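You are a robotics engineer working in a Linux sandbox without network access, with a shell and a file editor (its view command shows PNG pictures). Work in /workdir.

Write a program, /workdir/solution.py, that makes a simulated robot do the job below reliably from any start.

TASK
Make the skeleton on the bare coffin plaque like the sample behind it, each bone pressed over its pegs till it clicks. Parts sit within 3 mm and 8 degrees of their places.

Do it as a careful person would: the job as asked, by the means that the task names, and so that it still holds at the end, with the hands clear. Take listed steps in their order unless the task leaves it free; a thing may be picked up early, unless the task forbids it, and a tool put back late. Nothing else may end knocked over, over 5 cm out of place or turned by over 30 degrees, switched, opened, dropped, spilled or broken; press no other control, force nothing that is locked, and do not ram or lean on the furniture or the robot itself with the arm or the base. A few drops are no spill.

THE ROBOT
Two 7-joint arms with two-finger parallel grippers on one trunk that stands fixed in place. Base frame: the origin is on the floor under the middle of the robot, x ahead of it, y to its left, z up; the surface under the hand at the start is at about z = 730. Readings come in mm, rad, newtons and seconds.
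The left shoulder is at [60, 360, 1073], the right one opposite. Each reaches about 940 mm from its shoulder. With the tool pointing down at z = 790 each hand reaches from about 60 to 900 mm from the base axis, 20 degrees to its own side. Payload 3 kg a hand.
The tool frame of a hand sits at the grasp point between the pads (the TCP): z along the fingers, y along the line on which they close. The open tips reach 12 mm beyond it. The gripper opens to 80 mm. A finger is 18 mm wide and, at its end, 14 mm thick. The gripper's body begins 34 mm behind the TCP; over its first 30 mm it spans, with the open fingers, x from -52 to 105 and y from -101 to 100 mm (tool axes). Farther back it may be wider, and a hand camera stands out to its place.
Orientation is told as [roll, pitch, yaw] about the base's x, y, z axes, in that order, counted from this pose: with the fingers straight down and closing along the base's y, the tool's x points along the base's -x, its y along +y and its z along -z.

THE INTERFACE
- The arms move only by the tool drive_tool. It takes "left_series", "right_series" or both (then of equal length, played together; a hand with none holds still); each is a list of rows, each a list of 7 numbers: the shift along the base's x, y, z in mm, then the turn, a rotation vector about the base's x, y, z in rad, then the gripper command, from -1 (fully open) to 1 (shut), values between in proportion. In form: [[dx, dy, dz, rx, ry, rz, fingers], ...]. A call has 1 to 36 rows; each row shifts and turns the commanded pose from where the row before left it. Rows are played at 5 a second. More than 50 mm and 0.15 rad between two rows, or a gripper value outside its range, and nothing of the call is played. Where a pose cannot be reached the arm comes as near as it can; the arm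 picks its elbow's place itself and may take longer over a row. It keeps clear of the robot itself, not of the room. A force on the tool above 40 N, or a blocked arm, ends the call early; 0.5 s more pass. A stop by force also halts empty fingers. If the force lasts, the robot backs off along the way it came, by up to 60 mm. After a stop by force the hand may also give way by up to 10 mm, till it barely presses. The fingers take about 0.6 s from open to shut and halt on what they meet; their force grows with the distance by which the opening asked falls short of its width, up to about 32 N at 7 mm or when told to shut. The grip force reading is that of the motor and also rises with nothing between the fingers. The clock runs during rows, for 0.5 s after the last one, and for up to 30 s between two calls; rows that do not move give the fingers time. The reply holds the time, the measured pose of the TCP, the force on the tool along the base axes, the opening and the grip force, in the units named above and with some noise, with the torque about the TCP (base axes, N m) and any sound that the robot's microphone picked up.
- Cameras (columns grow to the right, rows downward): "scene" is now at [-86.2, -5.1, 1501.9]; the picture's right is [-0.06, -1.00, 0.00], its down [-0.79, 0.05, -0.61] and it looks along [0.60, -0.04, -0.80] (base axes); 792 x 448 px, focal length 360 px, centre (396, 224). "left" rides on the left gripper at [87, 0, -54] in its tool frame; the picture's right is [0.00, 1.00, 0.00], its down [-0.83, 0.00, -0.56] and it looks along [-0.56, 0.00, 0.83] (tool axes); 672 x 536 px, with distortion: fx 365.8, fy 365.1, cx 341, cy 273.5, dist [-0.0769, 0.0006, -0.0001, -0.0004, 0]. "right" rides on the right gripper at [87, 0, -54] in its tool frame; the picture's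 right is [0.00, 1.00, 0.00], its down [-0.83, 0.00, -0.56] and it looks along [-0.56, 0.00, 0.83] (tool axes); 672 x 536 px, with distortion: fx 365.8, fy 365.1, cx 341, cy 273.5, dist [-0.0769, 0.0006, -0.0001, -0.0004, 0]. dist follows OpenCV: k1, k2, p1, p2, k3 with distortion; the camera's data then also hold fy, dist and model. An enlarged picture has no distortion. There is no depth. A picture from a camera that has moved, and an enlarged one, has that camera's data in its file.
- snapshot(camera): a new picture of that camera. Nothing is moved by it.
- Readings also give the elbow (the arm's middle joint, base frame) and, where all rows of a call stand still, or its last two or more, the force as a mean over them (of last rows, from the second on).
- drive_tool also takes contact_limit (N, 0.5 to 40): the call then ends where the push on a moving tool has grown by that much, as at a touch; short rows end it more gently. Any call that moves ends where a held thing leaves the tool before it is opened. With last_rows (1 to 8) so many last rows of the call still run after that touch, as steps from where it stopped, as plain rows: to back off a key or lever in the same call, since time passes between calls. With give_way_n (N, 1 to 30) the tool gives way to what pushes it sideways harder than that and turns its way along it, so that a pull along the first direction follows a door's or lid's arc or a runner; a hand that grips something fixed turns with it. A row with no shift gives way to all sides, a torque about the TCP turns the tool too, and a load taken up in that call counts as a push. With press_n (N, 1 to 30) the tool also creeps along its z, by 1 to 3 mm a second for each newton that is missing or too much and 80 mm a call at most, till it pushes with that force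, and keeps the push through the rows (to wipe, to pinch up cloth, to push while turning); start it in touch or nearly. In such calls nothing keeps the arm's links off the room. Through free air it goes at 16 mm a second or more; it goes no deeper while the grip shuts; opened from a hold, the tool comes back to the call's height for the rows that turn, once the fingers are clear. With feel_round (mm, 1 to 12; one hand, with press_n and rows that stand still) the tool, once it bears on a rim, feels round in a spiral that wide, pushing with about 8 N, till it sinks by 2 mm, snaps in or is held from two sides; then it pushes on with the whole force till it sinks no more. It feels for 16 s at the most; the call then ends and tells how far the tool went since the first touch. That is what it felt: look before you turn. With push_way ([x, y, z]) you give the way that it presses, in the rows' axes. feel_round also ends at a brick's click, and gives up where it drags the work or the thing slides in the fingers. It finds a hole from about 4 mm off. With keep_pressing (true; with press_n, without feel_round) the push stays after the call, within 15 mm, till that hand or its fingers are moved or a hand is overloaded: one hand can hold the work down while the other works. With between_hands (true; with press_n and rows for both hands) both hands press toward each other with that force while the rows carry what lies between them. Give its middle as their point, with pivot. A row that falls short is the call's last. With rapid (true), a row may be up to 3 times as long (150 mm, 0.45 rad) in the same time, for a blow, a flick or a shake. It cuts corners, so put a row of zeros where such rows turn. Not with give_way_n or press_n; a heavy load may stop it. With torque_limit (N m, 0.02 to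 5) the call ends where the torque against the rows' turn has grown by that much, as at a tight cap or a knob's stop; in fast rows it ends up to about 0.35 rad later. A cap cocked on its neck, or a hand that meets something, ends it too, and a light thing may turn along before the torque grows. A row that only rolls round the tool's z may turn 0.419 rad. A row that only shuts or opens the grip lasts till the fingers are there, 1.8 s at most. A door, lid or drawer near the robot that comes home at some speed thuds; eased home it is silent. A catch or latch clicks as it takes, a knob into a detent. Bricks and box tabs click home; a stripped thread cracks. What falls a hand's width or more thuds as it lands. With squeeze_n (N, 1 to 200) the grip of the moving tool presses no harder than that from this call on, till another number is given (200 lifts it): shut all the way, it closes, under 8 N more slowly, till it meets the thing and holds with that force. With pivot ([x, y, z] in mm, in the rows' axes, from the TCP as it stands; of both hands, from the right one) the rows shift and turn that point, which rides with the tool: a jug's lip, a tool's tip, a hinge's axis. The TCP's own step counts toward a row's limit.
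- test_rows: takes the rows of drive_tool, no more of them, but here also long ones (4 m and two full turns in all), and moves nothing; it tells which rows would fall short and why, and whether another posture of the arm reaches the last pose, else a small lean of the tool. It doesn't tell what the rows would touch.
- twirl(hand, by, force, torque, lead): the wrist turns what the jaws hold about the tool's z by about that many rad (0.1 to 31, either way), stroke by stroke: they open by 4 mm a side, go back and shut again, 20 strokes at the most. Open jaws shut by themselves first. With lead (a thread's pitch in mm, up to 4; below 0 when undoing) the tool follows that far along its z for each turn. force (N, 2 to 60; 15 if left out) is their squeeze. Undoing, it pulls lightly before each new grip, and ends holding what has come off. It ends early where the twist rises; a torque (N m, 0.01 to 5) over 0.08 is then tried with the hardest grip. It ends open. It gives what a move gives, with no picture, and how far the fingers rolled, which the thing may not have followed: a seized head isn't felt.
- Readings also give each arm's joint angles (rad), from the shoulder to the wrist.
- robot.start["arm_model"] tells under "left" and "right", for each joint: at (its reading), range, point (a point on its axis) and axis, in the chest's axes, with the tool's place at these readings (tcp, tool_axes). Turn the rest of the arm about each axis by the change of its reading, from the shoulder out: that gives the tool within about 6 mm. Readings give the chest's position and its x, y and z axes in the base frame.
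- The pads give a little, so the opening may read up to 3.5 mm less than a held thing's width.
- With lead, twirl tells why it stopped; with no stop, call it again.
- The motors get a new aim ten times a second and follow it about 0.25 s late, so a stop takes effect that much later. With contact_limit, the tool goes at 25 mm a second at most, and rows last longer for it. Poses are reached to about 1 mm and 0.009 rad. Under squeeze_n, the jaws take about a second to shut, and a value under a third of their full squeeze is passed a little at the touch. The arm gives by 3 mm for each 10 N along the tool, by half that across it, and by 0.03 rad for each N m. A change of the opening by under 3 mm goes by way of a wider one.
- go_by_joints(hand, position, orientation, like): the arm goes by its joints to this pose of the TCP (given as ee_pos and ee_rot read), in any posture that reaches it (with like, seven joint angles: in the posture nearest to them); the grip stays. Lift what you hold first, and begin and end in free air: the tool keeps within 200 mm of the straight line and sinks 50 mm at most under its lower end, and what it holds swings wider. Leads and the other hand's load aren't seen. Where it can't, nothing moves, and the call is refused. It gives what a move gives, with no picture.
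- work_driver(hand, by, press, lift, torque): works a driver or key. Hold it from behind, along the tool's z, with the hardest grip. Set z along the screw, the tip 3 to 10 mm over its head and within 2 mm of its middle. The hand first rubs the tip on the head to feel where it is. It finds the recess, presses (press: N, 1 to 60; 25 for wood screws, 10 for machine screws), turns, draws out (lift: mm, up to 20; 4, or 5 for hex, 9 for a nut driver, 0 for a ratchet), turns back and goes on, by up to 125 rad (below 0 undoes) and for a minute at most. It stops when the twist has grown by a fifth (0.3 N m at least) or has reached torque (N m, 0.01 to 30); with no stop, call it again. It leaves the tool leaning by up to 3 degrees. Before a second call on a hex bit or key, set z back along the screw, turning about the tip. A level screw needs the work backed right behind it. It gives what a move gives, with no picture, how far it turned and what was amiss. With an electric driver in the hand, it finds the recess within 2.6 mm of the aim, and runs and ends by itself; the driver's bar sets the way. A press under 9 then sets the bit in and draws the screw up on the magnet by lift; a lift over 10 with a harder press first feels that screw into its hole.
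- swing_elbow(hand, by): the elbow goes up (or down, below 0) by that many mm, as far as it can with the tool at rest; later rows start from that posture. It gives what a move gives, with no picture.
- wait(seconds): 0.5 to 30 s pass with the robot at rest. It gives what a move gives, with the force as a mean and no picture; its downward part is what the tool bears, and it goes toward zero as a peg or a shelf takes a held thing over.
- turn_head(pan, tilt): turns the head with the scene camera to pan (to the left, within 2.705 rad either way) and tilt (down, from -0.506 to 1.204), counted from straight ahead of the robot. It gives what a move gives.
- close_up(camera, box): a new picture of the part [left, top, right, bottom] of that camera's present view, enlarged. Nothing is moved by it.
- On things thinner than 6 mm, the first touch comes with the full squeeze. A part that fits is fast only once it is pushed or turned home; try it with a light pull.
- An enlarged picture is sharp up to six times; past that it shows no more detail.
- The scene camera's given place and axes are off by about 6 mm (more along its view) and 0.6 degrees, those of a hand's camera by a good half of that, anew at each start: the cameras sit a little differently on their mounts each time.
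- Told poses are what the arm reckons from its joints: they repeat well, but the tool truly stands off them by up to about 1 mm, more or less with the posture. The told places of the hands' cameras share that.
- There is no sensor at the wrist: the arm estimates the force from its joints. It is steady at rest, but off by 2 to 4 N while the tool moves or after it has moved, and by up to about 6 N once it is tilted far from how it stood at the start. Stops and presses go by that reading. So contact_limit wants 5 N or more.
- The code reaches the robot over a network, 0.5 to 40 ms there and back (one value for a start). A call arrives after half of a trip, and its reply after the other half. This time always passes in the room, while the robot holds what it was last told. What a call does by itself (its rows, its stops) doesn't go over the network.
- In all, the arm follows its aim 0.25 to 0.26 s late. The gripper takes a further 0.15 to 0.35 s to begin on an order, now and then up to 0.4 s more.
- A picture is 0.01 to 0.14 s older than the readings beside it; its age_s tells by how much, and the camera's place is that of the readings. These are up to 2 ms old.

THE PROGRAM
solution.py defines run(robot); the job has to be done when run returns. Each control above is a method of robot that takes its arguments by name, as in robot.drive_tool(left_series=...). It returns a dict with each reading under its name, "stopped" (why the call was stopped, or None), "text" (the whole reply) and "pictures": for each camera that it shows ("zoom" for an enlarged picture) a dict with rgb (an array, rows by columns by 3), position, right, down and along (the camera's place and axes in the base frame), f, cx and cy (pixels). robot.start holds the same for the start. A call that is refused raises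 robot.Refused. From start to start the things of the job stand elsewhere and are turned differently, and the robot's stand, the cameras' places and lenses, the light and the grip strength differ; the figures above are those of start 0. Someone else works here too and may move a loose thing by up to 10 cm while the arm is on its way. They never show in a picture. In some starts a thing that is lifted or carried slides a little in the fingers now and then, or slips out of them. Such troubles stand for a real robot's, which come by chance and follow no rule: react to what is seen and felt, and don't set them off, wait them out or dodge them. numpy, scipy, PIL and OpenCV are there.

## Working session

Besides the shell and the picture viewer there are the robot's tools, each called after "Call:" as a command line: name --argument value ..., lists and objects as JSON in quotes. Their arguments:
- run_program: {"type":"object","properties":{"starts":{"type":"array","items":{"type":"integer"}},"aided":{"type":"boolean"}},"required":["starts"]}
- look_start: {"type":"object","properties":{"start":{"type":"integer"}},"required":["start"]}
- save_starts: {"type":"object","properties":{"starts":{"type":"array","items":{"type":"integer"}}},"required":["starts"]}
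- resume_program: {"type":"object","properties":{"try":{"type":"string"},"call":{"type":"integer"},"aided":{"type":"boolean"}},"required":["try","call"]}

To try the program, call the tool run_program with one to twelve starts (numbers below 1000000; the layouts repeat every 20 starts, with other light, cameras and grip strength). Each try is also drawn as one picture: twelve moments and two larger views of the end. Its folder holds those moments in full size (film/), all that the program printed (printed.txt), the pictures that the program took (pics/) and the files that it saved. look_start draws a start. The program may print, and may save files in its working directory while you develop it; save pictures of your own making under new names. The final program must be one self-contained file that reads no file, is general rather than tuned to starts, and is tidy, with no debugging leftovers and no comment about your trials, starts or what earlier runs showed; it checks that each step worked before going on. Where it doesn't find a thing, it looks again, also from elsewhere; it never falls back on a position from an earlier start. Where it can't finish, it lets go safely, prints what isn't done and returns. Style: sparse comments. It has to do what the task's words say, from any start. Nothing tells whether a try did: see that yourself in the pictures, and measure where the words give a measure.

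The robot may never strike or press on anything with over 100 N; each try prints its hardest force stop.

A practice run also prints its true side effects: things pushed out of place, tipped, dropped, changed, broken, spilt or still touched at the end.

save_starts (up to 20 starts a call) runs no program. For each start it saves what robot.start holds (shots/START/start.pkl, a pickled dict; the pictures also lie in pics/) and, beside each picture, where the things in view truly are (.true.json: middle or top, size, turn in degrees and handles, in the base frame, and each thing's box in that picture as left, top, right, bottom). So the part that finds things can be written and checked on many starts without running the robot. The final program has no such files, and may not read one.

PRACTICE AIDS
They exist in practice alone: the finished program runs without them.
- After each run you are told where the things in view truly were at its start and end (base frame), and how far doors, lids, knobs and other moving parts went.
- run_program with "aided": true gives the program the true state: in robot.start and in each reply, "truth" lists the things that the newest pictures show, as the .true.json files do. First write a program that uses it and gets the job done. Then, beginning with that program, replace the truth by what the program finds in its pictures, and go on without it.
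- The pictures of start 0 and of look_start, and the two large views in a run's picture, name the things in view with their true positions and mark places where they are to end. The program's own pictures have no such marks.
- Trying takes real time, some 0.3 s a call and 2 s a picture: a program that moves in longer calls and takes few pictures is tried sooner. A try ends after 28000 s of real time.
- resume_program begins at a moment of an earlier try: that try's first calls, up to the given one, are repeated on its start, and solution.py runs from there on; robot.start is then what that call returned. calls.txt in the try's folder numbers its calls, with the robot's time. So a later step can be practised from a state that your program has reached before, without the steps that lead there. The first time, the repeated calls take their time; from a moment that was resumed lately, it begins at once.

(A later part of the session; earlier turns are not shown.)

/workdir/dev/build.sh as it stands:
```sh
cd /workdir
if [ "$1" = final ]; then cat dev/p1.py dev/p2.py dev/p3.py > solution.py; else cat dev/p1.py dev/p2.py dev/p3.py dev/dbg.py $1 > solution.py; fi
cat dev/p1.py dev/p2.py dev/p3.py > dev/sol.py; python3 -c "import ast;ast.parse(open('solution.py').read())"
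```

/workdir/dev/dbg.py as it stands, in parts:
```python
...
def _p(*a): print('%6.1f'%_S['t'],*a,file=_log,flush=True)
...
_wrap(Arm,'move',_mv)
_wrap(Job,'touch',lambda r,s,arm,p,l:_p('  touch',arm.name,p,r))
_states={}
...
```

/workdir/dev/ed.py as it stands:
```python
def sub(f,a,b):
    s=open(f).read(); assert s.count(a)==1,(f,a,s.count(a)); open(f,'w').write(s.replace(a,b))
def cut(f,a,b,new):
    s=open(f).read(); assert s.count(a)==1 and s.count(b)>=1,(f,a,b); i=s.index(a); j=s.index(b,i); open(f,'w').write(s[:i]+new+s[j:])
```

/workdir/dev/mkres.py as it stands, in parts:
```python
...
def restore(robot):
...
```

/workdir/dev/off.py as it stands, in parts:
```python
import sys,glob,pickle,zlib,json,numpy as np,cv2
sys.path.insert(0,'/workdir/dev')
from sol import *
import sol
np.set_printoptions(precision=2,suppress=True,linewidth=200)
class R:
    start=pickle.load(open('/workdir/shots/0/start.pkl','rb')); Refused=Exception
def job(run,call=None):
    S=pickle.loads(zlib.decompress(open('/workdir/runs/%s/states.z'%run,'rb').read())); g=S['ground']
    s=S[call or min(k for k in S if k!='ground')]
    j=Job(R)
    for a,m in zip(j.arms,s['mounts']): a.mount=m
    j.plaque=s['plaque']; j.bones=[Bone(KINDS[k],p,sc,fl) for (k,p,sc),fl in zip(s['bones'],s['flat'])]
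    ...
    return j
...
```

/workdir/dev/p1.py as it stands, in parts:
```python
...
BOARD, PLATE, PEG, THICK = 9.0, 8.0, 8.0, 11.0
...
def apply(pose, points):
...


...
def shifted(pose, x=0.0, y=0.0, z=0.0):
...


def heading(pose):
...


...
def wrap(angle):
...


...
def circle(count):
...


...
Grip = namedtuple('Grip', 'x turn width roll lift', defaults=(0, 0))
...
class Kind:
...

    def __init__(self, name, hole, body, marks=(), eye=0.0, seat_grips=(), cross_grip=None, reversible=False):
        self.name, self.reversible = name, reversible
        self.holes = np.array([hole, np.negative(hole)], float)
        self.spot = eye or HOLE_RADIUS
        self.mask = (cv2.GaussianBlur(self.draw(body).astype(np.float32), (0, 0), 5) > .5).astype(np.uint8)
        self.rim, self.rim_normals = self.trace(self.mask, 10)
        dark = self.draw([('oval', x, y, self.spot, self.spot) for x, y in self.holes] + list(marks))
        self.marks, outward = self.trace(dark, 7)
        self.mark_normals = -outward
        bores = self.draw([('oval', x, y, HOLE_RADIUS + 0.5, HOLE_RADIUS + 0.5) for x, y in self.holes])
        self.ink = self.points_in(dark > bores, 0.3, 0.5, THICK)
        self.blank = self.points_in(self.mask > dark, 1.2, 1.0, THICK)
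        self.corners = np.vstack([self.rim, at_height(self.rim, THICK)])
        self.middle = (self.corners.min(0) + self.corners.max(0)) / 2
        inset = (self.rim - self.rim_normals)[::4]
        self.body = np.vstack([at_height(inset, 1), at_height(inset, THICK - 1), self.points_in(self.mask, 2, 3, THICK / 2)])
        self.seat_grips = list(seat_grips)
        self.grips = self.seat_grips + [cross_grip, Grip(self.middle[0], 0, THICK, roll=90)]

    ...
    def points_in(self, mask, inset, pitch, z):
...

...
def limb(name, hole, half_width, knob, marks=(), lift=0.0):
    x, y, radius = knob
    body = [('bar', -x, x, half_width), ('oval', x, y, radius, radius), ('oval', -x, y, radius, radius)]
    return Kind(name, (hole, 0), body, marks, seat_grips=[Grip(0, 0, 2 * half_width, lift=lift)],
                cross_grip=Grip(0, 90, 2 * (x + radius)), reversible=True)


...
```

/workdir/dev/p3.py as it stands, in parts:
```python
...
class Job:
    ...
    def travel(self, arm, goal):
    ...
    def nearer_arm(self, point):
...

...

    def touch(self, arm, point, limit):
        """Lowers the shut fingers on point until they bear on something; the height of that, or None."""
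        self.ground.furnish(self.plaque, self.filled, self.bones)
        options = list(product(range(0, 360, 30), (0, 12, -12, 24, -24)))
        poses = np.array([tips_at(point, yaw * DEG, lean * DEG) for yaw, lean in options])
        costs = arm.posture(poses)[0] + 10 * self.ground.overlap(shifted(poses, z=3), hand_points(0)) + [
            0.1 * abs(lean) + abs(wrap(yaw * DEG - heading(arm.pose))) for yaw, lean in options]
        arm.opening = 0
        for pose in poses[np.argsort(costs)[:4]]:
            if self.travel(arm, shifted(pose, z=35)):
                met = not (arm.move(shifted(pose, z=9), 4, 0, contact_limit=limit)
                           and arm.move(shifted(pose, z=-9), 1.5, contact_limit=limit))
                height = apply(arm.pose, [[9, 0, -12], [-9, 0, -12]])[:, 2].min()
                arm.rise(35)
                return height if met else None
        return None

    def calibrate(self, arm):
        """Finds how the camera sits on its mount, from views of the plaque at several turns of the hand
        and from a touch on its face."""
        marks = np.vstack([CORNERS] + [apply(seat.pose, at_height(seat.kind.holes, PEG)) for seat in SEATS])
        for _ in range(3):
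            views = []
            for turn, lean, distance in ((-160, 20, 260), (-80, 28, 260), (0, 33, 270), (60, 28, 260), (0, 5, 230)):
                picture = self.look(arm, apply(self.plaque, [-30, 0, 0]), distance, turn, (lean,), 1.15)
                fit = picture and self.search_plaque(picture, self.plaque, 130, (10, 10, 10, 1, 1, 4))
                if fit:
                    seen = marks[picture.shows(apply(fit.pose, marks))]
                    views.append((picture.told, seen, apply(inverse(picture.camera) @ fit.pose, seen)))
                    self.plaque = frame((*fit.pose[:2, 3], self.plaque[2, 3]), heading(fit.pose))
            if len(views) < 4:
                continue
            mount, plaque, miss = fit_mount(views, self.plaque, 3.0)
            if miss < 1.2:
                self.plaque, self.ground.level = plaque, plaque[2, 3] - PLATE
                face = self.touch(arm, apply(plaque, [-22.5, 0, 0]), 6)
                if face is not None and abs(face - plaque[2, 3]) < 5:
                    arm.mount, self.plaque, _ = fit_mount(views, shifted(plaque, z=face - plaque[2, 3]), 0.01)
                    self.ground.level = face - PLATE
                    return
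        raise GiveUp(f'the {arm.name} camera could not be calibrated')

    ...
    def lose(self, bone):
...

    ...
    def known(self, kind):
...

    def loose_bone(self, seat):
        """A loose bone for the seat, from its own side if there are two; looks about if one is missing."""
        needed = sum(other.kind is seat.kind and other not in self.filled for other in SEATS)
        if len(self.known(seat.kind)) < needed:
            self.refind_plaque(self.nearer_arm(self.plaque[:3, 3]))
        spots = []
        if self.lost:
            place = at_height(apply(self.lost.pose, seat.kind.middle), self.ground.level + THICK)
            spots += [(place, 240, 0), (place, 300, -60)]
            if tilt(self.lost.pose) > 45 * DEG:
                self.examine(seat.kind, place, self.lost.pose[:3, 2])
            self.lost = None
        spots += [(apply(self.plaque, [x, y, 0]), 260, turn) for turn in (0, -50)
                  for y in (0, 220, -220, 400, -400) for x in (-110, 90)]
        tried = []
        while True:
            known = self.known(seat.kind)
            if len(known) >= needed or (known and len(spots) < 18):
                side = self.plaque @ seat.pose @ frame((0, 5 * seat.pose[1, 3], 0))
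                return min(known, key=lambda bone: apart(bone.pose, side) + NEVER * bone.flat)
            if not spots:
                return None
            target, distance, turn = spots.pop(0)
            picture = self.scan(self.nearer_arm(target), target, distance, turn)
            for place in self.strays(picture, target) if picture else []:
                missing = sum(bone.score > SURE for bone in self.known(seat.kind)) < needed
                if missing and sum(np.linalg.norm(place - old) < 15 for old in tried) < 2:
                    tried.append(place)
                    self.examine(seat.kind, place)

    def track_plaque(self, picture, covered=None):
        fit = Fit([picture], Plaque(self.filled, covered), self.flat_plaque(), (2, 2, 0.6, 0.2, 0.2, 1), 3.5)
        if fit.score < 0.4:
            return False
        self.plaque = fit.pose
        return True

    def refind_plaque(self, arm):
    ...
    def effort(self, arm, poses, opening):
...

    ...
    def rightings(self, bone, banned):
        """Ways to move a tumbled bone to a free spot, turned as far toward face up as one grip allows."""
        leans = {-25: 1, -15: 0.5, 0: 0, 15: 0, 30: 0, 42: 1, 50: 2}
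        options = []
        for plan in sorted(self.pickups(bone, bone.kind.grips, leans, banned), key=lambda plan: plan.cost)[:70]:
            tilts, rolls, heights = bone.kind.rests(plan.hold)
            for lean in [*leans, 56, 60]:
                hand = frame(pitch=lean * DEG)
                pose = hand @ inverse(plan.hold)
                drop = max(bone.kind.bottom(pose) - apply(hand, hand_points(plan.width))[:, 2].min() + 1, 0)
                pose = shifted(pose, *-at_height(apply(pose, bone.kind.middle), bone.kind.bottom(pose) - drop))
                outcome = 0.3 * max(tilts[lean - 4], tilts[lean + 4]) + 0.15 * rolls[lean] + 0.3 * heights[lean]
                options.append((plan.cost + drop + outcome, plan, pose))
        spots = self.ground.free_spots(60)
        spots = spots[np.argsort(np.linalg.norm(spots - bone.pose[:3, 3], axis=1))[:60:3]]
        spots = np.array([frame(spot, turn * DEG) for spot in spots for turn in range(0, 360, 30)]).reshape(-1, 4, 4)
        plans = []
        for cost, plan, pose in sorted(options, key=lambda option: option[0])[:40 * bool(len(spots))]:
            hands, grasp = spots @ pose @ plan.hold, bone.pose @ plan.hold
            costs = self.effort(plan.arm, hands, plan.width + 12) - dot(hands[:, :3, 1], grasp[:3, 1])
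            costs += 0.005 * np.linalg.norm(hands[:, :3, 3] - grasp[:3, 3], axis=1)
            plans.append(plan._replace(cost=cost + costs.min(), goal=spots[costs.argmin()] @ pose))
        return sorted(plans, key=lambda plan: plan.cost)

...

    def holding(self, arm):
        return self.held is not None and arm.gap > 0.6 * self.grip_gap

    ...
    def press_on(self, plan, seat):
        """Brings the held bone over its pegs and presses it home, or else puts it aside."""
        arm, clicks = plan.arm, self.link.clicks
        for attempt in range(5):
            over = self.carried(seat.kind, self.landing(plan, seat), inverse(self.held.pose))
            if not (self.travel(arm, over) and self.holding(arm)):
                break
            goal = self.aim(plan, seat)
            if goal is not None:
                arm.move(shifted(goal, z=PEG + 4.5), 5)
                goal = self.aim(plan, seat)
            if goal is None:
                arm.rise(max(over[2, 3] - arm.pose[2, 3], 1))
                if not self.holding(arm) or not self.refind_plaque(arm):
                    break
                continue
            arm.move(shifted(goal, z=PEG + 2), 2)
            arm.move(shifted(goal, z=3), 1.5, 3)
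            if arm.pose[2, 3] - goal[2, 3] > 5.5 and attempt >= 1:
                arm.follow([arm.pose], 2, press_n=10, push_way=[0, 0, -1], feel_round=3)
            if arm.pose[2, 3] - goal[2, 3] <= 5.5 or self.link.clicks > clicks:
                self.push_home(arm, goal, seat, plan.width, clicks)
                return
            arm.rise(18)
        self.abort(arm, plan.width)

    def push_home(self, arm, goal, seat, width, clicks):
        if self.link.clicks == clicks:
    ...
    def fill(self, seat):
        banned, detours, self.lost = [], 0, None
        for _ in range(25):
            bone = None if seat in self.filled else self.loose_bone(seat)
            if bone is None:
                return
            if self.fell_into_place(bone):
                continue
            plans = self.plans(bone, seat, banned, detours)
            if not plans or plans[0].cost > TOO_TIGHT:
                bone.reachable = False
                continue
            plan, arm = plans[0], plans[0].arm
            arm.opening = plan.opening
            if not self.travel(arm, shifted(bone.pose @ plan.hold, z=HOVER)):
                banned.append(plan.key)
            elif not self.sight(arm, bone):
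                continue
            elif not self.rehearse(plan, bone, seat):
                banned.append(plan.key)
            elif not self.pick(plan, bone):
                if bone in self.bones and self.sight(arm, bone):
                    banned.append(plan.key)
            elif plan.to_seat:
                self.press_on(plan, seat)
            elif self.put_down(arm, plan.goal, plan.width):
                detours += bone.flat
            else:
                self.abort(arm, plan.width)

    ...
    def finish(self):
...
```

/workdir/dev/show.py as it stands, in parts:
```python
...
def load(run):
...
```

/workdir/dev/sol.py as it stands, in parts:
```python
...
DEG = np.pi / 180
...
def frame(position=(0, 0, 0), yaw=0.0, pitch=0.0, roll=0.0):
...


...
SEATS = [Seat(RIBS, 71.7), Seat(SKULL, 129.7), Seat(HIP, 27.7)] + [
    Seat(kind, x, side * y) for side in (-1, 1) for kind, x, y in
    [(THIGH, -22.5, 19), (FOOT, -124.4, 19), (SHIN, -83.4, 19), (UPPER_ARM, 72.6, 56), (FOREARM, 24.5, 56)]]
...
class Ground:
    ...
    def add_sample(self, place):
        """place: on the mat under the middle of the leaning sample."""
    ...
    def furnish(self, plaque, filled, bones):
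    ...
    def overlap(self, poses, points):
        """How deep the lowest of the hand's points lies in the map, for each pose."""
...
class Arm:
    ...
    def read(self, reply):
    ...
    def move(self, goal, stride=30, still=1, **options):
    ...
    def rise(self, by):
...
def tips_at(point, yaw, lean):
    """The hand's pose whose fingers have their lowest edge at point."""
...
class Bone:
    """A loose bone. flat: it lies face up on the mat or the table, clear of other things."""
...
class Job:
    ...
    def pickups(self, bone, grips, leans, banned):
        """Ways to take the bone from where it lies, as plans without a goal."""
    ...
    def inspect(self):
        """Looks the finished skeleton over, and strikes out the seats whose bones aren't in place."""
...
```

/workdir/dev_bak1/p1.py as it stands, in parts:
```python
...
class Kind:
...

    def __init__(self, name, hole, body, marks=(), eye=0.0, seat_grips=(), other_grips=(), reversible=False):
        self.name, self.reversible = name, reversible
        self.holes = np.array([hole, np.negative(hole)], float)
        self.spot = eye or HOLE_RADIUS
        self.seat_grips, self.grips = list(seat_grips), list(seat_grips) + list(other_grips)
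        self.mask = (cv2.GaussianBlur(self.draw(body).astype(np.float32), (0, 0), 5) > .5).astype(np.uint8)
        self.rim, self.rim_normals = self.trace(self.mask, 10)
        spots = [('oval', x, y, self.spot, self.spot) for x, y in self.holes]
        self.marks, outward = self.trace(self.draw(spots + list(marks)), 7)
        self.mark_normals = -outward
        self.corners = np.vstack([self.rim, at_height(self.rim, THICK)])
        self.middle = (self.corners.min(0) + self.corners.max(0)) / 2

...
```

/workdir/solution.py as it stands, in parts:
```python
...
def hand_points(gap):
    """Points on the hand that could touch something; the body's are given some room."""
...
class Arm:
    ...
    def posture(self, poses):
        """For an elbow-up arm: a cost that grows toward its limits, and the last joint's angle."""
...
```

```bash
cd /workdir; grep -n -E 'PLAN|FAKE|-- call|sample|bones|pick|sight' runs/024_start15/log.txt | cut -c1-170 | head -30; sed -n 260,503p dev/p1.py
```

```text
2:  10.4 sample [312.99  -2.49]
23:  95.3 bones [('uppe', [638.0, 186.0, 738.0]), ('rib ', [890.0, 263.0, 738.0]), ('thig', [714.0, 357.0, 738.0]), ('fore', [717.0, 202.0, 738.0]), ('shin', [714.0, 270.
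24:  95.3 -- call 66
25:  95.3 -- call 66
26:  95.3 PLAN rib cage [ 890.  263.  738. -167.] 9.6 ('left', (1, 0, 56, 0), 0, 30)  [810. 300. -90.]
27: 107.0       fit sight rib cage #18 0.98 708 [ 0.    0.04 -0.   -0.    0.    0.08]
28: 107.0    sight FALSE
29: 107.0 -- call 71
30: 107.0 PLAN rib cage [ 903.  232.  739. -164.] 10.8 ('left', (1, 0, 56, 0), 0, 30)  [810. 300. -90.]
31: 109.3       fit sight rib cage #19 0.99 693 [ 0.01  0.05 -0.   -0.    0.    0.08]
32: 109.3    sight FALSE
33: 109.3 -- call 74
34: 109.3 PLAN rib cage [ 919.  194.  739. -154.] 157.2 ('left', (0, 0, 11, 90), 0, 38)  [810. 180. -90.]
35: 112.6       fit sight rib cage #20 0.96 473 [ 0.17  0.05 -0.    0.    0.   -0.13]
36: 117.1   pick False gap 0.0 of 11.0
37: 117.1       fit sight rib cage #21 0.98 487 [ 0.11  0.01 -0.   -0.    0.   -0.09]
38: 117.1 -- call 82
39: 117.1 PLAN rib cage [ 919.  194.  739. -154.] 1025.2 ('left', (0, 90, 54, 0), 1, 45)  [600. 330. 180.]
40: 117.1 -- call 82
49: 188.0 PLAN rib cage [ 919.  194.  739. -154.] 1025.4 ('left', (0, 90, 54, 0), 1, 45)  [600. 330. 180.]
50: 188.0 -- call 131
59: 257.8 PLAN rib cage [ 921.  195.  739. -155.] 1026.0 ('left', (0, 90, 54, 0), 1, 45)  [600. 330. 180.]
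60: 257.8 -- call 180
114: 567.0 -- call 405
115: 567.0 FAKE bone skull [-2. -6.]
116: 567.0 -- call 405
117: 567.0 PLAN skull [ 854. -240.  739.  -44.] 6.0 ('right', (3, 0, 42, 0), 1, 37)  seat
118: 572.0       fit sight skull #121 0.94 402 [ 0.02  0.02 -0.    0.   -0.   -0.11]
120: 579.7   pick True gap 40.5 of 41.8
137: 599.6 -- call 434
CORNERS = at_height(BORDER + [(x, -y) for x, y in BORDER[::-1]], 0)


def within_border(points, margin):
    inward = np.cross(UP, unit(np.roll(CORNERS, 1, 0) - CORNERS))
    return (dot(points[:, None] - CORNERS, inward * np.sign(dot(-CORNERS, inward))[:, None]) > -margin).all(1)


class Plaque:
    """The plaque's edges: its orange border, the bare pegs' tops and the bones on the filled seats."""

    def __init__(self, filled=(), covered=None):
        self.filled, self.covered = list(filled), covered

    def edges(self, eye):
        points, normals = [], []
        for a, b in zip(CORNERS, np.roll(CORNERS, 1, 0)):
            along, length = unit(b - a), np.linalg.norm(b - a)
            for normal in np.cross(along, [[0, 0, 1], [0, 0, -1]]):
                line = a + np.arange(4, length - 3, 3)[:, None] * along + normal * BORDER_WIDTH / 2
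                points.append(line)
                normals.append(np.tile(normal, (len(line), 1)))
        groups = [flat_edges(np.vstack(points), np.vstack(normals), 'orange')]
        ring = at_height(circle(12), 0)
        for seat in SEATS:
            place = seat.pose[:3, 3]
            if seat in self.filled:
                groups += [(p[::3] + place, t[::3], n[::3], c) for p, t, n, c in seat.kind.edges(eye - place)]
            elif seat is not self.covered:
                tops = at_height(seat.kind.holes, PEG_SHOULDER) + place
                groups += [flat_edges(top + ring * PEG_RADIUS, ring) for top in tops]
        return groups


# ---------------------------------------------------------------- seeing

class Picture:
    """An undistorted picture of a hand camera, with the hand's pose and opening."""

    def __init__(self, data, arm):
        self.rgb = cv2.GaussianBlur(data['rgb'].astype(np.float32), (0, 0), 0.7)
        self.f, self.centre = data['f'], np.array([data['cx'], data['cy']])
        self.told = np.eye(4)
        self.told[:3, :3] = Rotation.from_matrix(np.c_[data['right'], data['down'], data['along']]).as_matrix()
        self.told[:3, 3] = data['position']
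        self.camera = self.told @ arm.mount
        self.hand, self.gap = arm.pose, arm.gap
        red, blue = self.rgb[..., 0], self.rgb[..., 2]
        self.channels = {'tone': 2 * np.log(red + 12) - np.log(blue + 12),
                         'orange': 1.5 * (red - blue) / (red + blue + 40)}

    @property
    def eye(self):
        return self.camera[:3, 3]

    def project(self, points):
        local = apply(inverse(self.camera), points)
        return local[..., :2] / np.maximum(local[..., 2:], 1e-3) * self.f + self.centre

    def shows(self, points):
        """Which points are inside the picture and not behind a finger."""
        pixels = self.project(points)
        seen = ((pixels > 4) & (pixels < np.array(self.rgb.shape[1::-1]) - 5)).all(-1)
        for side, (low, high, inner, outer) in product((1, -1), [(-12.5, 9, -.3, 15), (9, 45, 4, 27)]):
            box = lattice([-10.5, 10.5], side * (self.gap / 2 + np.array([inner, outer])), [low, high]).reshape(-1, 3)
            hull = cv2.convexHull(self.project(apply(self.hand, box)).astype(np.float32))[:, 0]
            behind = np.ones(seen.shape, bool)
            for a, step in zip(hull, np.roll(hull, -1, 0) - hull):
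                behind &= step[0] * (pixels[..., 1] - a[1]) > step[1] * (pixels[..., 0] - a[0])
            seen &= ~behind
        return seen

    def warp(self, image, points):
        return cv2.remap(image, np.clip(self.project(points), -9, 9999).astype(np.float32), None,
                         cv2.INTER_LINEAR, borderMode=cv2.BORDER_REPLICATE)

    def find_edges(self, model, pose, reach):
        """For each visible edge point of the model: how the six pose changes move it along its
        normal, how far off the picture shows it, how clear that edge is, and the size of a pixel."""
        eye = apply(inverse(pose), self.eye)
        groups = model.edges(eye)
        points, tangents, outward = (np.vstack([g[i] for g in groups]) for i in range(3))
        channel = np.repeat([g[3] for g in groups], [len(g[0]) for g in groups])
        seen = self.shows(apply(pose, points))
        points, channel, sight = points[seen], channel[seen], points[seen] - eye
        normals = unit(np.cross(tangents[seen], sight))
        normals *= np.sign(dot(normals, outward[seen]))[:, None]
        pixel = np.linalg.norm(sight, axis=1) / self.f
        step = np.maximum(reach, 2.5 * pixel) / 15
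        offsets = np.arange(-17, 18) * step[:, None]
        pixels = self.project(apply(pose, points[:, None] + offsets[..., None] * normals[:, None]))
        profile = np.zeros(offsets.shape)
        for name, image in self.channels.items():
            chosen = pixels[channel == name]
            profile[channel == name] = map_coordinates(image, [chosen[..., 1], chosen[..., 0]], order=1, mode='nearest')
        fall = -gaussian_filter1d(profile, 1.2, order=1, mode='nearest')
        peaks = (fall[:, 2:-2] > fall[:, 1:-3]) & (fall[:, 2:-2] >= fall[:, 3:-1])
        best = (fall[:, 2:-2] * peaks * (1 - .5 * np.abs(np.linspace(-1, 1, 31)))).argmax(1) + 2
        before, top, after = (fall[np.arange(len(fall)), best + i] for i in (-1, 0, 1))
        off = (best - 17 + np.clip((after - before) / (2 * (2 * top - before - after) + 1e-9), -.5, .5)) * step
        clarity = np.clip(top * np.maximum(pixel / step, 3) / 0.05 - 0.3, 0, 1) * peaks.any(1)
        return np.c_[normals, np.cross(points, normals)], off, clarity, pixel


class Fit:
    """A model's pose fitted to pictures. spread is the trust in the guess, in mm and degrees, in
    the model's frame; score is the share of its visible edges that the pictures bear out."""

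    def __init__(self, pictures, model, guess, spread, reach=3.0):
        prior = np.diag(1 / (np.array(spread) * [1, 1, 1, DEG, DEG, DEG]) ** 2)
        self.pose, self.score, self.count = guess, 0.0, 0
        for search in (reach, reach, reach / 2, 1.2, 0.8, 0.8):
            slopes, off, clarity, pixel = map(np.concatenate, zip(*[
                picture.find_edges(model, self.pose, search) for picture in pictures]))
            self.count = len(off)
            if self.count < 25:
                self.score = 0.0
                return
            noise = np.hypot(0.12, 0.35 * pixel)
            drift, change = untwist(inverse(guess) @ self.pose), np.zeros(6)
            for tolerance in np.geomspace(search / 1.5, search / 5, 5):
                miss = (off - slopes @ change) / np.maximum(tolerance, noise)
                weight = clarity / (1 + miss ** 2) ** 2 / noise ** 2 / 4
                information = slopes.T @ (slopes * weight[:, None]) + prior
                change = np.linalg.solve(information, slopes.T @ (weight * off) - prior @ drift)
            self.pose = self.pose @ twist(change)
            self.score = np.mean(clarity * (np.abs(off - slopes @ change) < 2.4 * noise))


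def match_border(picture, plane, half, turns):
    """The best match of the plaque's border within half (x, y) of a plane's origin: score and pose."""
    xs, ys = (np.arange(-h - 180, h + 181, 3.0) for h in half)
    points = apply(plane, at_height(lattice(xs, ys), 0))
    lines = cv2.morphologyEx(picture.channels['orange'], cv2.MORPH_TOPHAT, disc(7))
    lines = cv2.dilate(np.clip(lines / 0.4 - 0.3, 0, 1), disc(1))
    flat = cv2.GaussianBlur(picture.warp(lines, points) * picture.shows(points), (0, 0), 1.2)
    best = (-1.0, plane)
    for turn in turns:
        template = np.zeros((121, 121), np.float32)
        corners = apply(frame(yaw=turn), CORNERS)[:, 1::-1] / 3 + 60
        cv2.polylines(template, [np.round(corners).astype(np.int32)], True, 1.0)
        _, score, _, (j, i) = cv2.minMaxLoc(cv2.matchTemplate(flat, template / template.sum(), cv2.TM_CCORR))
        if score > best[0]:
            best = (score, plane @ frame((xs[i + 60], ys[j + 60], 0), turn))
    return best


def fit_mount(views, plaque, slack):
    """The camera's mounting error and the plaque's pose that suit the views best, and the miss that is left.
    A view is the camera's told pose, points of the plaque, and where it saw them. slack: doubt of the height."""
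    def misses(x):
        parts = []
        for told, points, seen in views:
            model = apply(inverse(told @ twist(x[:6])) @ frame(x[6:9], x[9]), points)
            parts.append((model * seen[:, 2:] / model[:, 2:] - seen).ravel() / np.sqrt(len(points)))
        return np.concatenate(parts)

    x = least_squares(lambda x: np.r_[misses(x) / 0.25, x[:3] / 5, x[3:6] / 0.006, (x[8] - plaque[2, 3]) / slack],
                      np.r_[np.zeros(6), plaque[:3, 3], heading(plaque)]).x
    return twist(x[:6]), frame(x[6:9], x[9]), np.linalg.norm(misses(x)) / np.sqrt(len(views))


def detect_bones(picture, kinds, middle, half, level):
    """Bones lying at about this level within half of middle, as (kind, fit), the surest first.
    Each dark spot is tried as a hole of each kind, at every turn."""
    axis = np.arange(-half - 50, half + 50, 0.5)
    points = at_height(lattice(axis + middle[0], axis + middle[1]), level + THICK)
    tone, seen = picture.warp(picture.channels['tone'], points), picture.shows(points)
    slopes = np.stack(np.gradient(cv2.GaussianBlur(tone, (0, 0), 1.4)), -1)
    slopes *= (seen / (np.linalg.norm(slopes, axis=-1) + 0.015))[..., None]
    radius = np.linalg.norm(lattice(*[np.arange(-9, 9.5, 0.5)] * 2), axis=-1)
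    turns = circle(90)
    spins = np.stack([turns, turns[:, ::-1] * [-1, 1]], 1)
    guesses = []
    for kind in kinds:
        core, ring = radius < kind.spot - 0.3, np.abs(radius - kind.spot - 1.2) < 0.8
        darkness = cv2.filter2D(tone, -1, ring / ring.sum() - core / core.sum()) * seen
        spots = np.argwhere((darkness == maximum_filter(darkness, 11)) & (darkness > 0.15))
        spots = spots[((spots > 100) & (spots < len(axis) - 100)).all(1)]
        spots = spots[np.argsort(-darkness[spots[:, 0], spots[:, 1]])[:70]]
        outline = np.vstack([kind.rim[::2], kind.marks[::3]])[:, :2]
        normals = np.vstack([kind.rim_normals[::2], kind.mark_normals[::3]])[:, :2] @ spins
        for hole in kind.holes:
            offsets = np.round((outline - hole) @ spins * 2).astype(int)
            for spot in spots:
                cells = np.clip(offsets + spot, 0, len(axis) - 1)
                agreement = -(slopes[cells[..., 0], cells[..., 1]] * normals).sum(-1).mean(1)
                best = agreement.argmax()
                if agreement[best] > 0.33:
                    place = points[spot[0], spot[1], :2] - hole @ spins[best]
                    guesses.append((agreement[best], kind, frame((*place, level), best * 4 * DEG)))
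    found = []
    for _, kind, guess in sorted(guesses, key=lambda g: -g[0])[:60]:
        if all(apart(guess, fit.pose) > 20 or (fit.score < 0.8 and other is not kind) for other, fit in found):
            fit = Fit([picture], kind, guess, (5, 5, 6, 2, 2, 5), 2.0)
            if fit.score > 0.55 and fit.count > 0.6 * (len(kind.rim) + len(kind.marks)):
                found.append((kind, fit))
    found.sort(key=lambda item: -item[1].score)
    return [item for i, item in enumerate(found) if all(apart(item[1].pose, f.pose) > 20 for _, f in found[:i])]


def marked_side_up(pictures, kind, pose, expected=UP):
    """Of a pose and its reverse, the one that puts the bone's marks where the pictures show them.
    Where they show none, the one whose face is nearer to the expected way."""
    def support(option):
        total = 0.01 * option[:3, 2] @ expected
        for picture in pictures:
            if len(kind.ink) and unit(apply(inverse(option), picture.eye))[2] > 0.3:
                ink, blank = (picture.warp(picture.channels['tone'], apply(option, points)[None])
                              for points in (kind.ink, kind.blank))
                total += np.median(blank) - ink.mean() - 0.1
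        return total

    return max((pose, pose @ REVERSE), key=support)


def fill_volume(kind, grid, volume, eyes):
    """Distinct poses in which the bone explains the most of a volume's evidence, by a random search."""
    random = np.random.default_rng(0)
    body, origin, pitch = kind.body - kind.middle, grid[0, 0, 0], grid[1, 1, 1] - grid[0, 0, 0]
    sights = unit(eyes - grid.mean((0, 1, 2)))
    areas = np.r_[np.ptp(kind.rim, axis=0)[1::-1] * THICK, kind.mask.sum() / kind.SCALE ** 2]

    def worth(poses):
        cells = np.moveaxis((apply_each(poses, body) - origin) / pitch, -1, 0)
        shown = (np.abs(sights @ poses[:, :3, :3]) @ areas).mean(1)
        return map_coordinates(volume, cells, order=1, cval=-1).mean(1) * shown

    smooth = gaussian_filter(volume, 3 / pitch)
    places = random.choice(grid[smooth >= smooth.max() - 0.35], 3000)
    poses = twist(np.c_[places, Rotation.from_quat(random.normal(size=(3000, 4))).as_rotvec()])
    scores = worth(poses)
    for step, keep in zip(np.geomspace(1, 0.06, 70), np.geomspace(3000, 60, 70).astype(int)):
        trials = poses @ twist(random.normal(size=(len(poses), 6)) * [5, 5, 5, .4, .4, .4] * step)
        values = worth(trials)
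        poses[values > scores] = trials[values > scores]
        scores = np.maximum(scores, values)
        best = np.argsort(-scores)[:keep]
        poses, scores = poses[best], scores[best]
    distinct = []
    for pose in poses[scores > 0] @ frame(-kind.middle):
        if all(kind.contains(apply(inverse(other) @ pose, kind.body)).mean() < 0.85 for other in distinct):
            distinct.append(pose)
    return distinct[:5]
```

```bash
cd /workdir; nproc; python3 - <<'E'
import json,glob,numpy as np
for s in range(20):
    f=glob.glob('shots/%d/pics/*scene*.true.json'%s) or glob.glob('shots/%d/**/*scene*.true.json'%s,recursive=True)
    if not f: print(s,'none'); continue
    d=json.load(open(f[0])); d=d if isinstance(d,list) else d.get('things',d)
    if s==0: print([ (t['name'],t.get('centre')) for t in d])
    b=[t for t in d if any(k in t['name'] for k in('bone','skull','rib')) and 'centre' in t and t['centre'][2]<750]
    r=[(np.hypot(*t['centre'][:2]),t['centre'][0]) for t in b]
    pl=[t['centre'] for t in d if 'plaque' in t['name']]
    print(s,len(b),'max r %.0f max x %.0f'%(max(x[0] for x in r),max(x[1] for x in r)),pl)
E
grep -l -i 'moved\|someone' runs/*/printed.txt | head
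```

```text
2
[('coffin plaque', [525.0, -65.0, 747.0]), ('skull', [347.0, -212.0, 744.0]), ('rib cage', [625.0, 246.0, 744.0]), ('hip bone', [555.0, -400.0, 744.0]), ('upper arm bone', [466.0, 83.0, 744.0]), ('upper arm bone', [635.0, -230.0, 744.0]), ('forearm bone', [561.0, 102.0, 744.0]), ('forearm bone', [512.0, -324.0, 744.0]), ('thigh bone', [525.0, 265.0, 744.0]), ('thigh bone', [450.0, -225.0, 744.0]), ('shin bone', [533.0, 163.0, 744.0]), ('shin bone', [531.0, -214.0, 744.0]), ('foot bone', [437.0, 178.0, 744.0]), ('foot bone', [432.0, -314.0, 744.0]), ('skeleton kit board', [620.0, -65.0, 734.0]), ('skeleton sample', [815.0, -65.0, 884.0])]
0 13 max r 684 max x 635 [[525.0, -65.0, 747.0]]
1 13 max r 770 max x 717 [[575.0, -15.0, 747.0]]
2 13 max r 770 max x 735 [[625.0, -65.0, 747.0]]
3 13 max r 870 max x 822 [[625.0, -15.0, 747.0]]
4 13 max r 648 max x 635 [[525.0, 35.0, 747.0]]
5 13 max r 807 max x 753 [[625.0, -65.0, 747.0]]
6 13 max r 729 max x 644 [[525.0, -15.0, 747.0]]
7 13 max r 917 max x 904 [[725.0, 135.0, 747.0]]
8 13 max r 834 max x 754 [[625.0, 85.0, 747.0]]
9 13 max r 936 max x 882 [[675.0, 85.0, 747.0]]
10 13 max r 828 max x 811 [[686.0, -67.0, 747.0]]
11 13 max r 647 max x 625 [[525.0, 35.0, 747.0]]
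12 13 max r 689 max x 672 [[525.0, -15.0, 747.0]]
13 13 max r 766 max x 709 [[525.0, 35.0, 747.0]]
14 13 max r 773 max x 720 [[575.0, -65.0, 747.0]]
15 13 max r 929 max x 891 [[715.0, 26.0, 747.0]]
16 13 max r 836 max x 761 [[625.0, 35.0, 747.0]]
17 13 max r 834 max x 790 [[632.0, -17.0, 747.0]]
18 13 max r 803 max x 771 [[575.0, 35.0, 747.0]]
19 13 max r 915 max x 863 [[675.0, 85.0, 747.0]]
```

```bash
cd /workdir/dev; cat ed.py; python3 - <<'E'
from ed import *
import inspect; print(inspect.signature(sub))
E
cat > t11.py <<'E'
"""planner coverage in the far strip: number of headings (of 12) without a plan"""
from off import *
from multiprocessing import Pool
j=job(sys.argv[1]); j.ground.add_sample(j.ground.sample)
xs=np.array([880,910,940]); ys=np.array([-260,-200,-160,-130,130,160,200,260])
def one(a):
    seat,x,y=SEATS[a[0]],a[1],a[2]; out=[]
    for h in range(5,360,45):
        b=Bone(seat.kind,frame((x,y+j.plaque[1,3],j.ground.level),(h+a[3])*DEG)); j.bones=[b]
        j.ground.furnish(j.plaque,[],[])
        pl=min(j.pickups(b,seat.kind.grips,{15: 0, 0: 0.5, 30: 0.5, -10: 2, 38: 2, 45: 4},[]),key=lambda p:p.cost); out.append(pl.cost)
    return sum(o>100 for o in out)
if __name__=='__main__':
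  print(j.plaque[:2,3], j.ground.sample[:2,3], np.round(ys+j.plaque[1,3]))
  for s in map(int,sys.argv[2:]):
    R=np.array(Pool(2).map(one,[(s,x,y,(i+k)%2*22) for i,x in enumerate(xs) for k,y in enumerate(ys)])).reshape(len(xs),-1)
    print(SEATS[s].name)
    for x,r in zip(xs,R): print('%4d'%x,' '.join('%4d'%v for v in r))
E
```

```text
def sub(f,a,b):
    s=open(f).read(); assert s.count(a)==1,(f,a,s.count(a)); open(f,'w').write(s.replace(a,b))
def cut(f,a,b,new):
    s=open(f).read(); assert s.count(a)==1 and s.count(b)>=1,(f,a,b); i=s.index(a); j=s.index(b,i); open(f,'w').write(s[:i]+new+s[j:])
(f, a, b)
```

```bash
cd /workdir/dev; python3 - <<'E'
from ed import *
sub('p1.py',"""        self.grips = self.seat_grips + [cross_grip, Grip(self.middle[0], 0, THICK, roll=90)]""",
"""        self.grips = self.seat_grips + list(other_grips)
        self.face_grip = Grip(self.middle[0], 0, THICK, roll=90)""")
sub('p1.py',"seat_grips=(), cross_grip=None,","seat_grips=(), other_grips=(),")
s=open('p1.py').read()
import re
s=s.replace("cross_grip=Grip(0, 90, 2 * (x + radius)),","other_grips=[Grip(0, 90, 2 * (x + radius))],")
s=re.sub(r"cross_grip=(Grip\([^()]*\))",r"other_grips=[\1]",s)
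open('p1.py','w').write(s)
sub('p3.py',"""        for plan in sorted(self.pickups(bone, bone.kind.grips, leans, banned), key=lambda plan: plan.cost)[:70]:""",
"""        grips = bone.kind.grips + [bone.kind.face_grip]
        for plan in sorted(self.pickups(bone, grips, leans, banned), key=lambda plan: plan.cost)[:70]:""")
E
grep -n 'other_grips' p1.py; cd ..; sh dev/build.sh final; cd dev; time python3 t11.py 024_start15 0 1 2 3 4 6 7
```

```text
128:    def __init__(self, name, hole, body, marks=(), eye=0.0, seat_grips=(), other_grips=(), reversible=False):
145:        self.grips = self.seat_grips + list(other_grips)
222:                other_grips=[Grip(0, 90, 2 * (x + radius))], reversible=True)
228:             eye=6.3, seat_grips=[Grip(3, turn, 41.8) for turn in (0, 18, -18)], other_grips=[Grip(-3, 90, 47.8)])
234:            seat_grips=[Grip(1, 0, 56)], other_grips=[Grip(0, 90, 54)])
236:           eye=5.0, seat_grips=[Grip(2, 0, 51.8)], other_grips=[Grip(0, 90, 27.5)])
244:               seat_grips=[Grip(0, 0, 12.2)], other_grips=[Grip(-9.5, 90, 64.5)])
247:            seat_grips=[Grip(9.5, 0, 14)], other_grips=[Grip(-3.4, 90, 30.5)])
[714.58  25.28] [1017.99   23.49] [-235. -175. -135. -105.  155.  185.  225.  285.]
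rib cage
 880    0    4    0    4    0    0    0    0
 910    4    1    8    8    4    0    0    0
 940    7    8    8    8    8    8    8    8
skull
 880    0    0    0    2    0    0    0    0
 910    2    1    5    8    1    0    1    0
 940    7    8    8    8    8    8    8    5
hip bone
 880    0    3    0    4    0    0    0    0
 910    4    1    8    8    4    0    1    0
 940    7    8    8    8    8    8    8    8
right thigh bone
 880    0    4    0    4    0    0    0    0
 910    4    0    8    8    4    0    0    0
 940    8    8    8    8    8    8    8    8
right foot bone
 880    0    3    0    3    0    0    0    0
 910    4    2    7    7    3    0    2    0
 940    7    8    8    8    8    8    7    8
right upper arm bone
 880    0    4    0    4    0    0    0    0
 910    4    0    8    8    4    0    0    0
 940    8    8    8    8    8    8    8    8
right forearm bone
 880    0    3    0    4    0    0    0    0
 910    4    1    7    8    4    0    1    0
 940    7    8    8    8    8    8    8    8
real	0m56.448s
user	1m51.124s
sys	0m0.250s
```

```bash
cd /workdir/dev; cp -r /workdir/dev /workdir/dev_bak3; python3 - <<'E'
from ed import *
cut('p3.py',"    def touch(self, arm, point, limit):","    def calibrate(",'''    def touch(self, arm, point, limit, drag=None):
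        """Lowers the shut fingers on point until they bear on something; the height of that, or None.
        With drag (x, y) they then draw it along."""
        self.ground.furnish(self.plaque, self.filled, self.bones)
        options = list(product(range(0, 360, 15), (0, 12, -12, 24, -24, 36, 45)))
        poses = np.array([tips_at(point, yaw * DEG, lean * DEG) for yaw, lean in options])
        costs = self.effort(arm, shifted(poses, z=3), 0) + [
            0.1 * abs(lean) + abs(wrap(yaw * DEG - heading(arm.pose))) for yaw, lean in options]
        arm.opening = 0
        for pose in poses[np.argsort(costs)[:4]]:
            if self.travel(arm, shifted(pose, z=35)):
                met = not (arm.move(shifted(pose, z=9), 4, 0, contact_limit=limit)
                           and arm.move(shifted(pose, z=-9), 1.5, contact_limit=limit))
                height = apply(arm.pose, [[9, 0, -12], [-9, 0, -12]])[:, 2].min()
                if met and drag is not None:
                    arm.move(shifted(arm.pose, *drag), 4, press_n=limit, push_way=[0, 0, -1])
                arm.rise(35)
                return height if met else None
        return None

''')
sub('p3.py','''    def holding(self, arm):''','''    def draw_near(self, bone):
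        """Slides a flat bone that no grip can reach toward the arm, under the fingertips."""
        arm = self.nearer_arm(bone.pose[:3, 3])
        self.ground.furnish(self.plaque, self.filled, [other for other in self.bones if other is not bone])
        point = min(apply(bone.pose, bone.kind.top), key=lambda point: np.linalg.norm(point - arm.shoulder))
        ways = circle(24) * 45
        swept = np.array([[shifted(bone.pose, *way * part, 2) for part in (0.5, 1)] for way in ways])
        way = ways[np.argmin(np.linalg.norm(point[:2] + ways - arm.shoulder[:2], axis=1)
                             + 5 * self.ground.overlap(swept, bone.kind.rim).max(1))]
        if self.touch(arm, point, 6, way) is None:
            return False
        self.lose(bone)
        return True

    def holding(self, arm):''')
sub('p1.py',"""        self.corners = np.vstack""","""        self.top = self.points_in(self.mask, 4.5, 1.0, THICK)
        self.corners = np.vstack""")
sub('p3.py','''                bone.reachable = False
                continue''','''                drags += 1
                bone.reachable = bone.flat and drags <= 3 and self.draw_near(bone)
                continue''')
sub('p3.py',"banned, detours, self.lost = [], 0, None","banned, detours, drags, self.lost = [], 0, 0, None")
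sub('p3.py','''        if len(self.known(seat.kind)) < needed:
            self.refind''','''        needed -= sum(bone.kind is seat.kind and bone.flat and not bone.reachable for bone in self.bones)
        if needed <= 0:
            return None
        if len(self.known(seat.kind)) < needed:
            self.refind''')
sub('p3.py',"        if fit.score < 0.4:\n            return False\n        self.plaque","        if fit.score < 0.55:\n            return False\n        self.plaque")
sub('p3.py','''            arm.rise(18)
''','''            arm.rise(18)
            if attempt == 1:
                self.refind_plaque(arm)
''')
sub('dbg.py',"lambda r,s,arm,p,l:_p('  touch',arm.name,p,r)","lambda r,s,arm,p,*l:_p('  touch',arm.name,p,l,r)")
E
cd ..; python3 - <<'E'
import pickle,zlib
S=pickle.loads(zlib.decompress(open('/workdir/runs/024_start15/states.z','rb').read())); print([k for k in S if k!='ground'][:8])
E
sed -n 70,90p runs/024_start15/calls.txt | cut -c1-140
```

```text
[66, 71, 74, 82, 131, 180, 405, 434]
70 107.0 s drive_tool
71 107.0 s close_up
72 107.6 s test_rows
73 109.3 s drive_tool
74 109.4 s close_up
75 110.0 s test_rows
76 112.6 s drive_tool
77 112.6 s close_up
78 112.9 s test_rows
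79 114.0 s drive_tool
80 115.5 s drive_tool
81 117.1 s drive_tool
82 117.1 s close_up
83 117.7 s test_rows
84 122.8 s drive_tool
85 122.9 s close_up
86 123.0 s test_rows
87 124.4 s drive_tool
88 124.4 s close_up
89 126.1 s test_rows
90 127.5 s drive_tool
```

```bash
cd /workdir/dev; python3 - <<'E'
from ed import *
sub('p3.py',"list(product(range(0, 360, 15), (0, 12, -12, 24, -24, 36, 45)))","list(product(range(0, 360, 30), (0, 12, -12, 24, -24) if drag is None else (0, 15, 30, 38, 45)))")
sub('p3.py',"costs = self.effort(arm, shifted(poses, z=3), 0) + [","costs = arm.posture(poses)[0] + 10 * self.ground.overlap(shifted(poses, z=3), hand_points(0)) + [")
sub('p3.py','''        if self.touch(arm, point, 6, way) is None:
            return False
        self.lose(bone)
        return True
''','''        if self.touch(arm, point, 6, way) is None:
            return False
        bone.pose = shifted(bone.pose, *way)
        return True
''')
E
cat > /tmp/one.py <<'E'
def _run(robot):
    j=restore(robot); j.fill(SEATS[0]); j.finish()
E
cd ..; python3 dev/mkres.py 024_start15 82 /tmp/one.py; ls -la solution.py
```

```text
-rw-r--r-- 1 agent agent 122287 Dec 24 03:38 solution.py
```

Call:
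resume_program --try "024_start15" --call 82

```text
start 15: the program ran to its end; ended at 178 s after 37 calls; force stops 0; side effects: none; picture: runs/025_start15/film.png
truly, at the start (base frame, mm): coffin plaque middle [715.0, 26.0, 747.0], turned -90.0 degrees; skull middle [855.0, -232.0, 744.0], turned -134.0 degrees; rib cage middle [891.0, 262.0, 744.0], turned 103.0 degrees; hip bone middle [735.0, -290.0, 744.0], turned -13.0 degrees; upper arm bone middle [640.0, 186.0, 744.0], turned -75.0 degrees; upper arm bone middle [824.0, -140.0, 744.0], turned -120.0 degrees; forearm bone middle [728.0, 205.0, 744.0], turned 107.0 degrees; forearm bone middle [705.0, -227.0, 744.0], turned -70.0 degrees; thigh bone middle [716.0, 356.0, 744.0], turned -82.0 degrees; thigh bone middle [639.0, -134.0, 744.0], turned -102.0 degrees; shin bone middle [715.0, 271.0, 744.0], turned -115.0 degrees; shin bone middle [743.0, -121.0, 744.0], turned -159.0 degrees; foot bone middle [627.0, 269.0, 744.0], turned -60.0 degrees; foot bone middle [637.0, -214.0, 744.0], turned -48.0 degrees; ball of twine middle [735.0, 497.0, 766.0], turned -84.0 degrees; winding peg middle [815.0, 528.0, 761.0], turned -90.0 degrees
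truly, at the end (base frame, mm): coffin plaque middle [715.0, 26.0, 747.0], turned -90.0 degrees; skull middle [855.0, -232.0, 744.0], turned -134.0 degrees; rib cage middle [949.0, 198.0, 744.0], turned 123.0 degrees; hip bone middle [735.0, -290.0, 744.0], turned -13.0 degrees; upper arm bone middle [640.0, 186.0, 744.0], turned -75.0 degrees; upper arm bone middle [824.0, -140.0, 744.0], turned -120.0 degrees; forearm bone middle [728.0, 205.0, 744.0], turned 107.0 degrees; forearm bone middle [705.0, -227.0, 744.0], turned -70.0 degrees; thigh bone middle [716.0, 356.0, 744.0], turned -82.0 degrees; thigh bone middle [639.0, -134.0, 744.0], turned -102.0 degrees; shin bone middle [715.0, 271.0, 744.0], turned -115.0 degrees; shin bone middle [743.0, -121.0, 744.0], turned -159.0 degrees; foot bone middle [627.0, 269.0, 744.0], turned -60.0 degrees; foot bone middle [637.0, -214.0, 744.0], turned -48.0 degrees; ball of twine middle [735.0, 497.0, 766.0], turned -84.0 degrees
Not done, missing from the plaque: rib cage, skull, hip bone, right thigh bone, right foot bone, right shin bone, right upper arm bone, right forearm bone, left thigh bone, left foot bone, left shin bone, left upper arm bone, left forearm bone
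```

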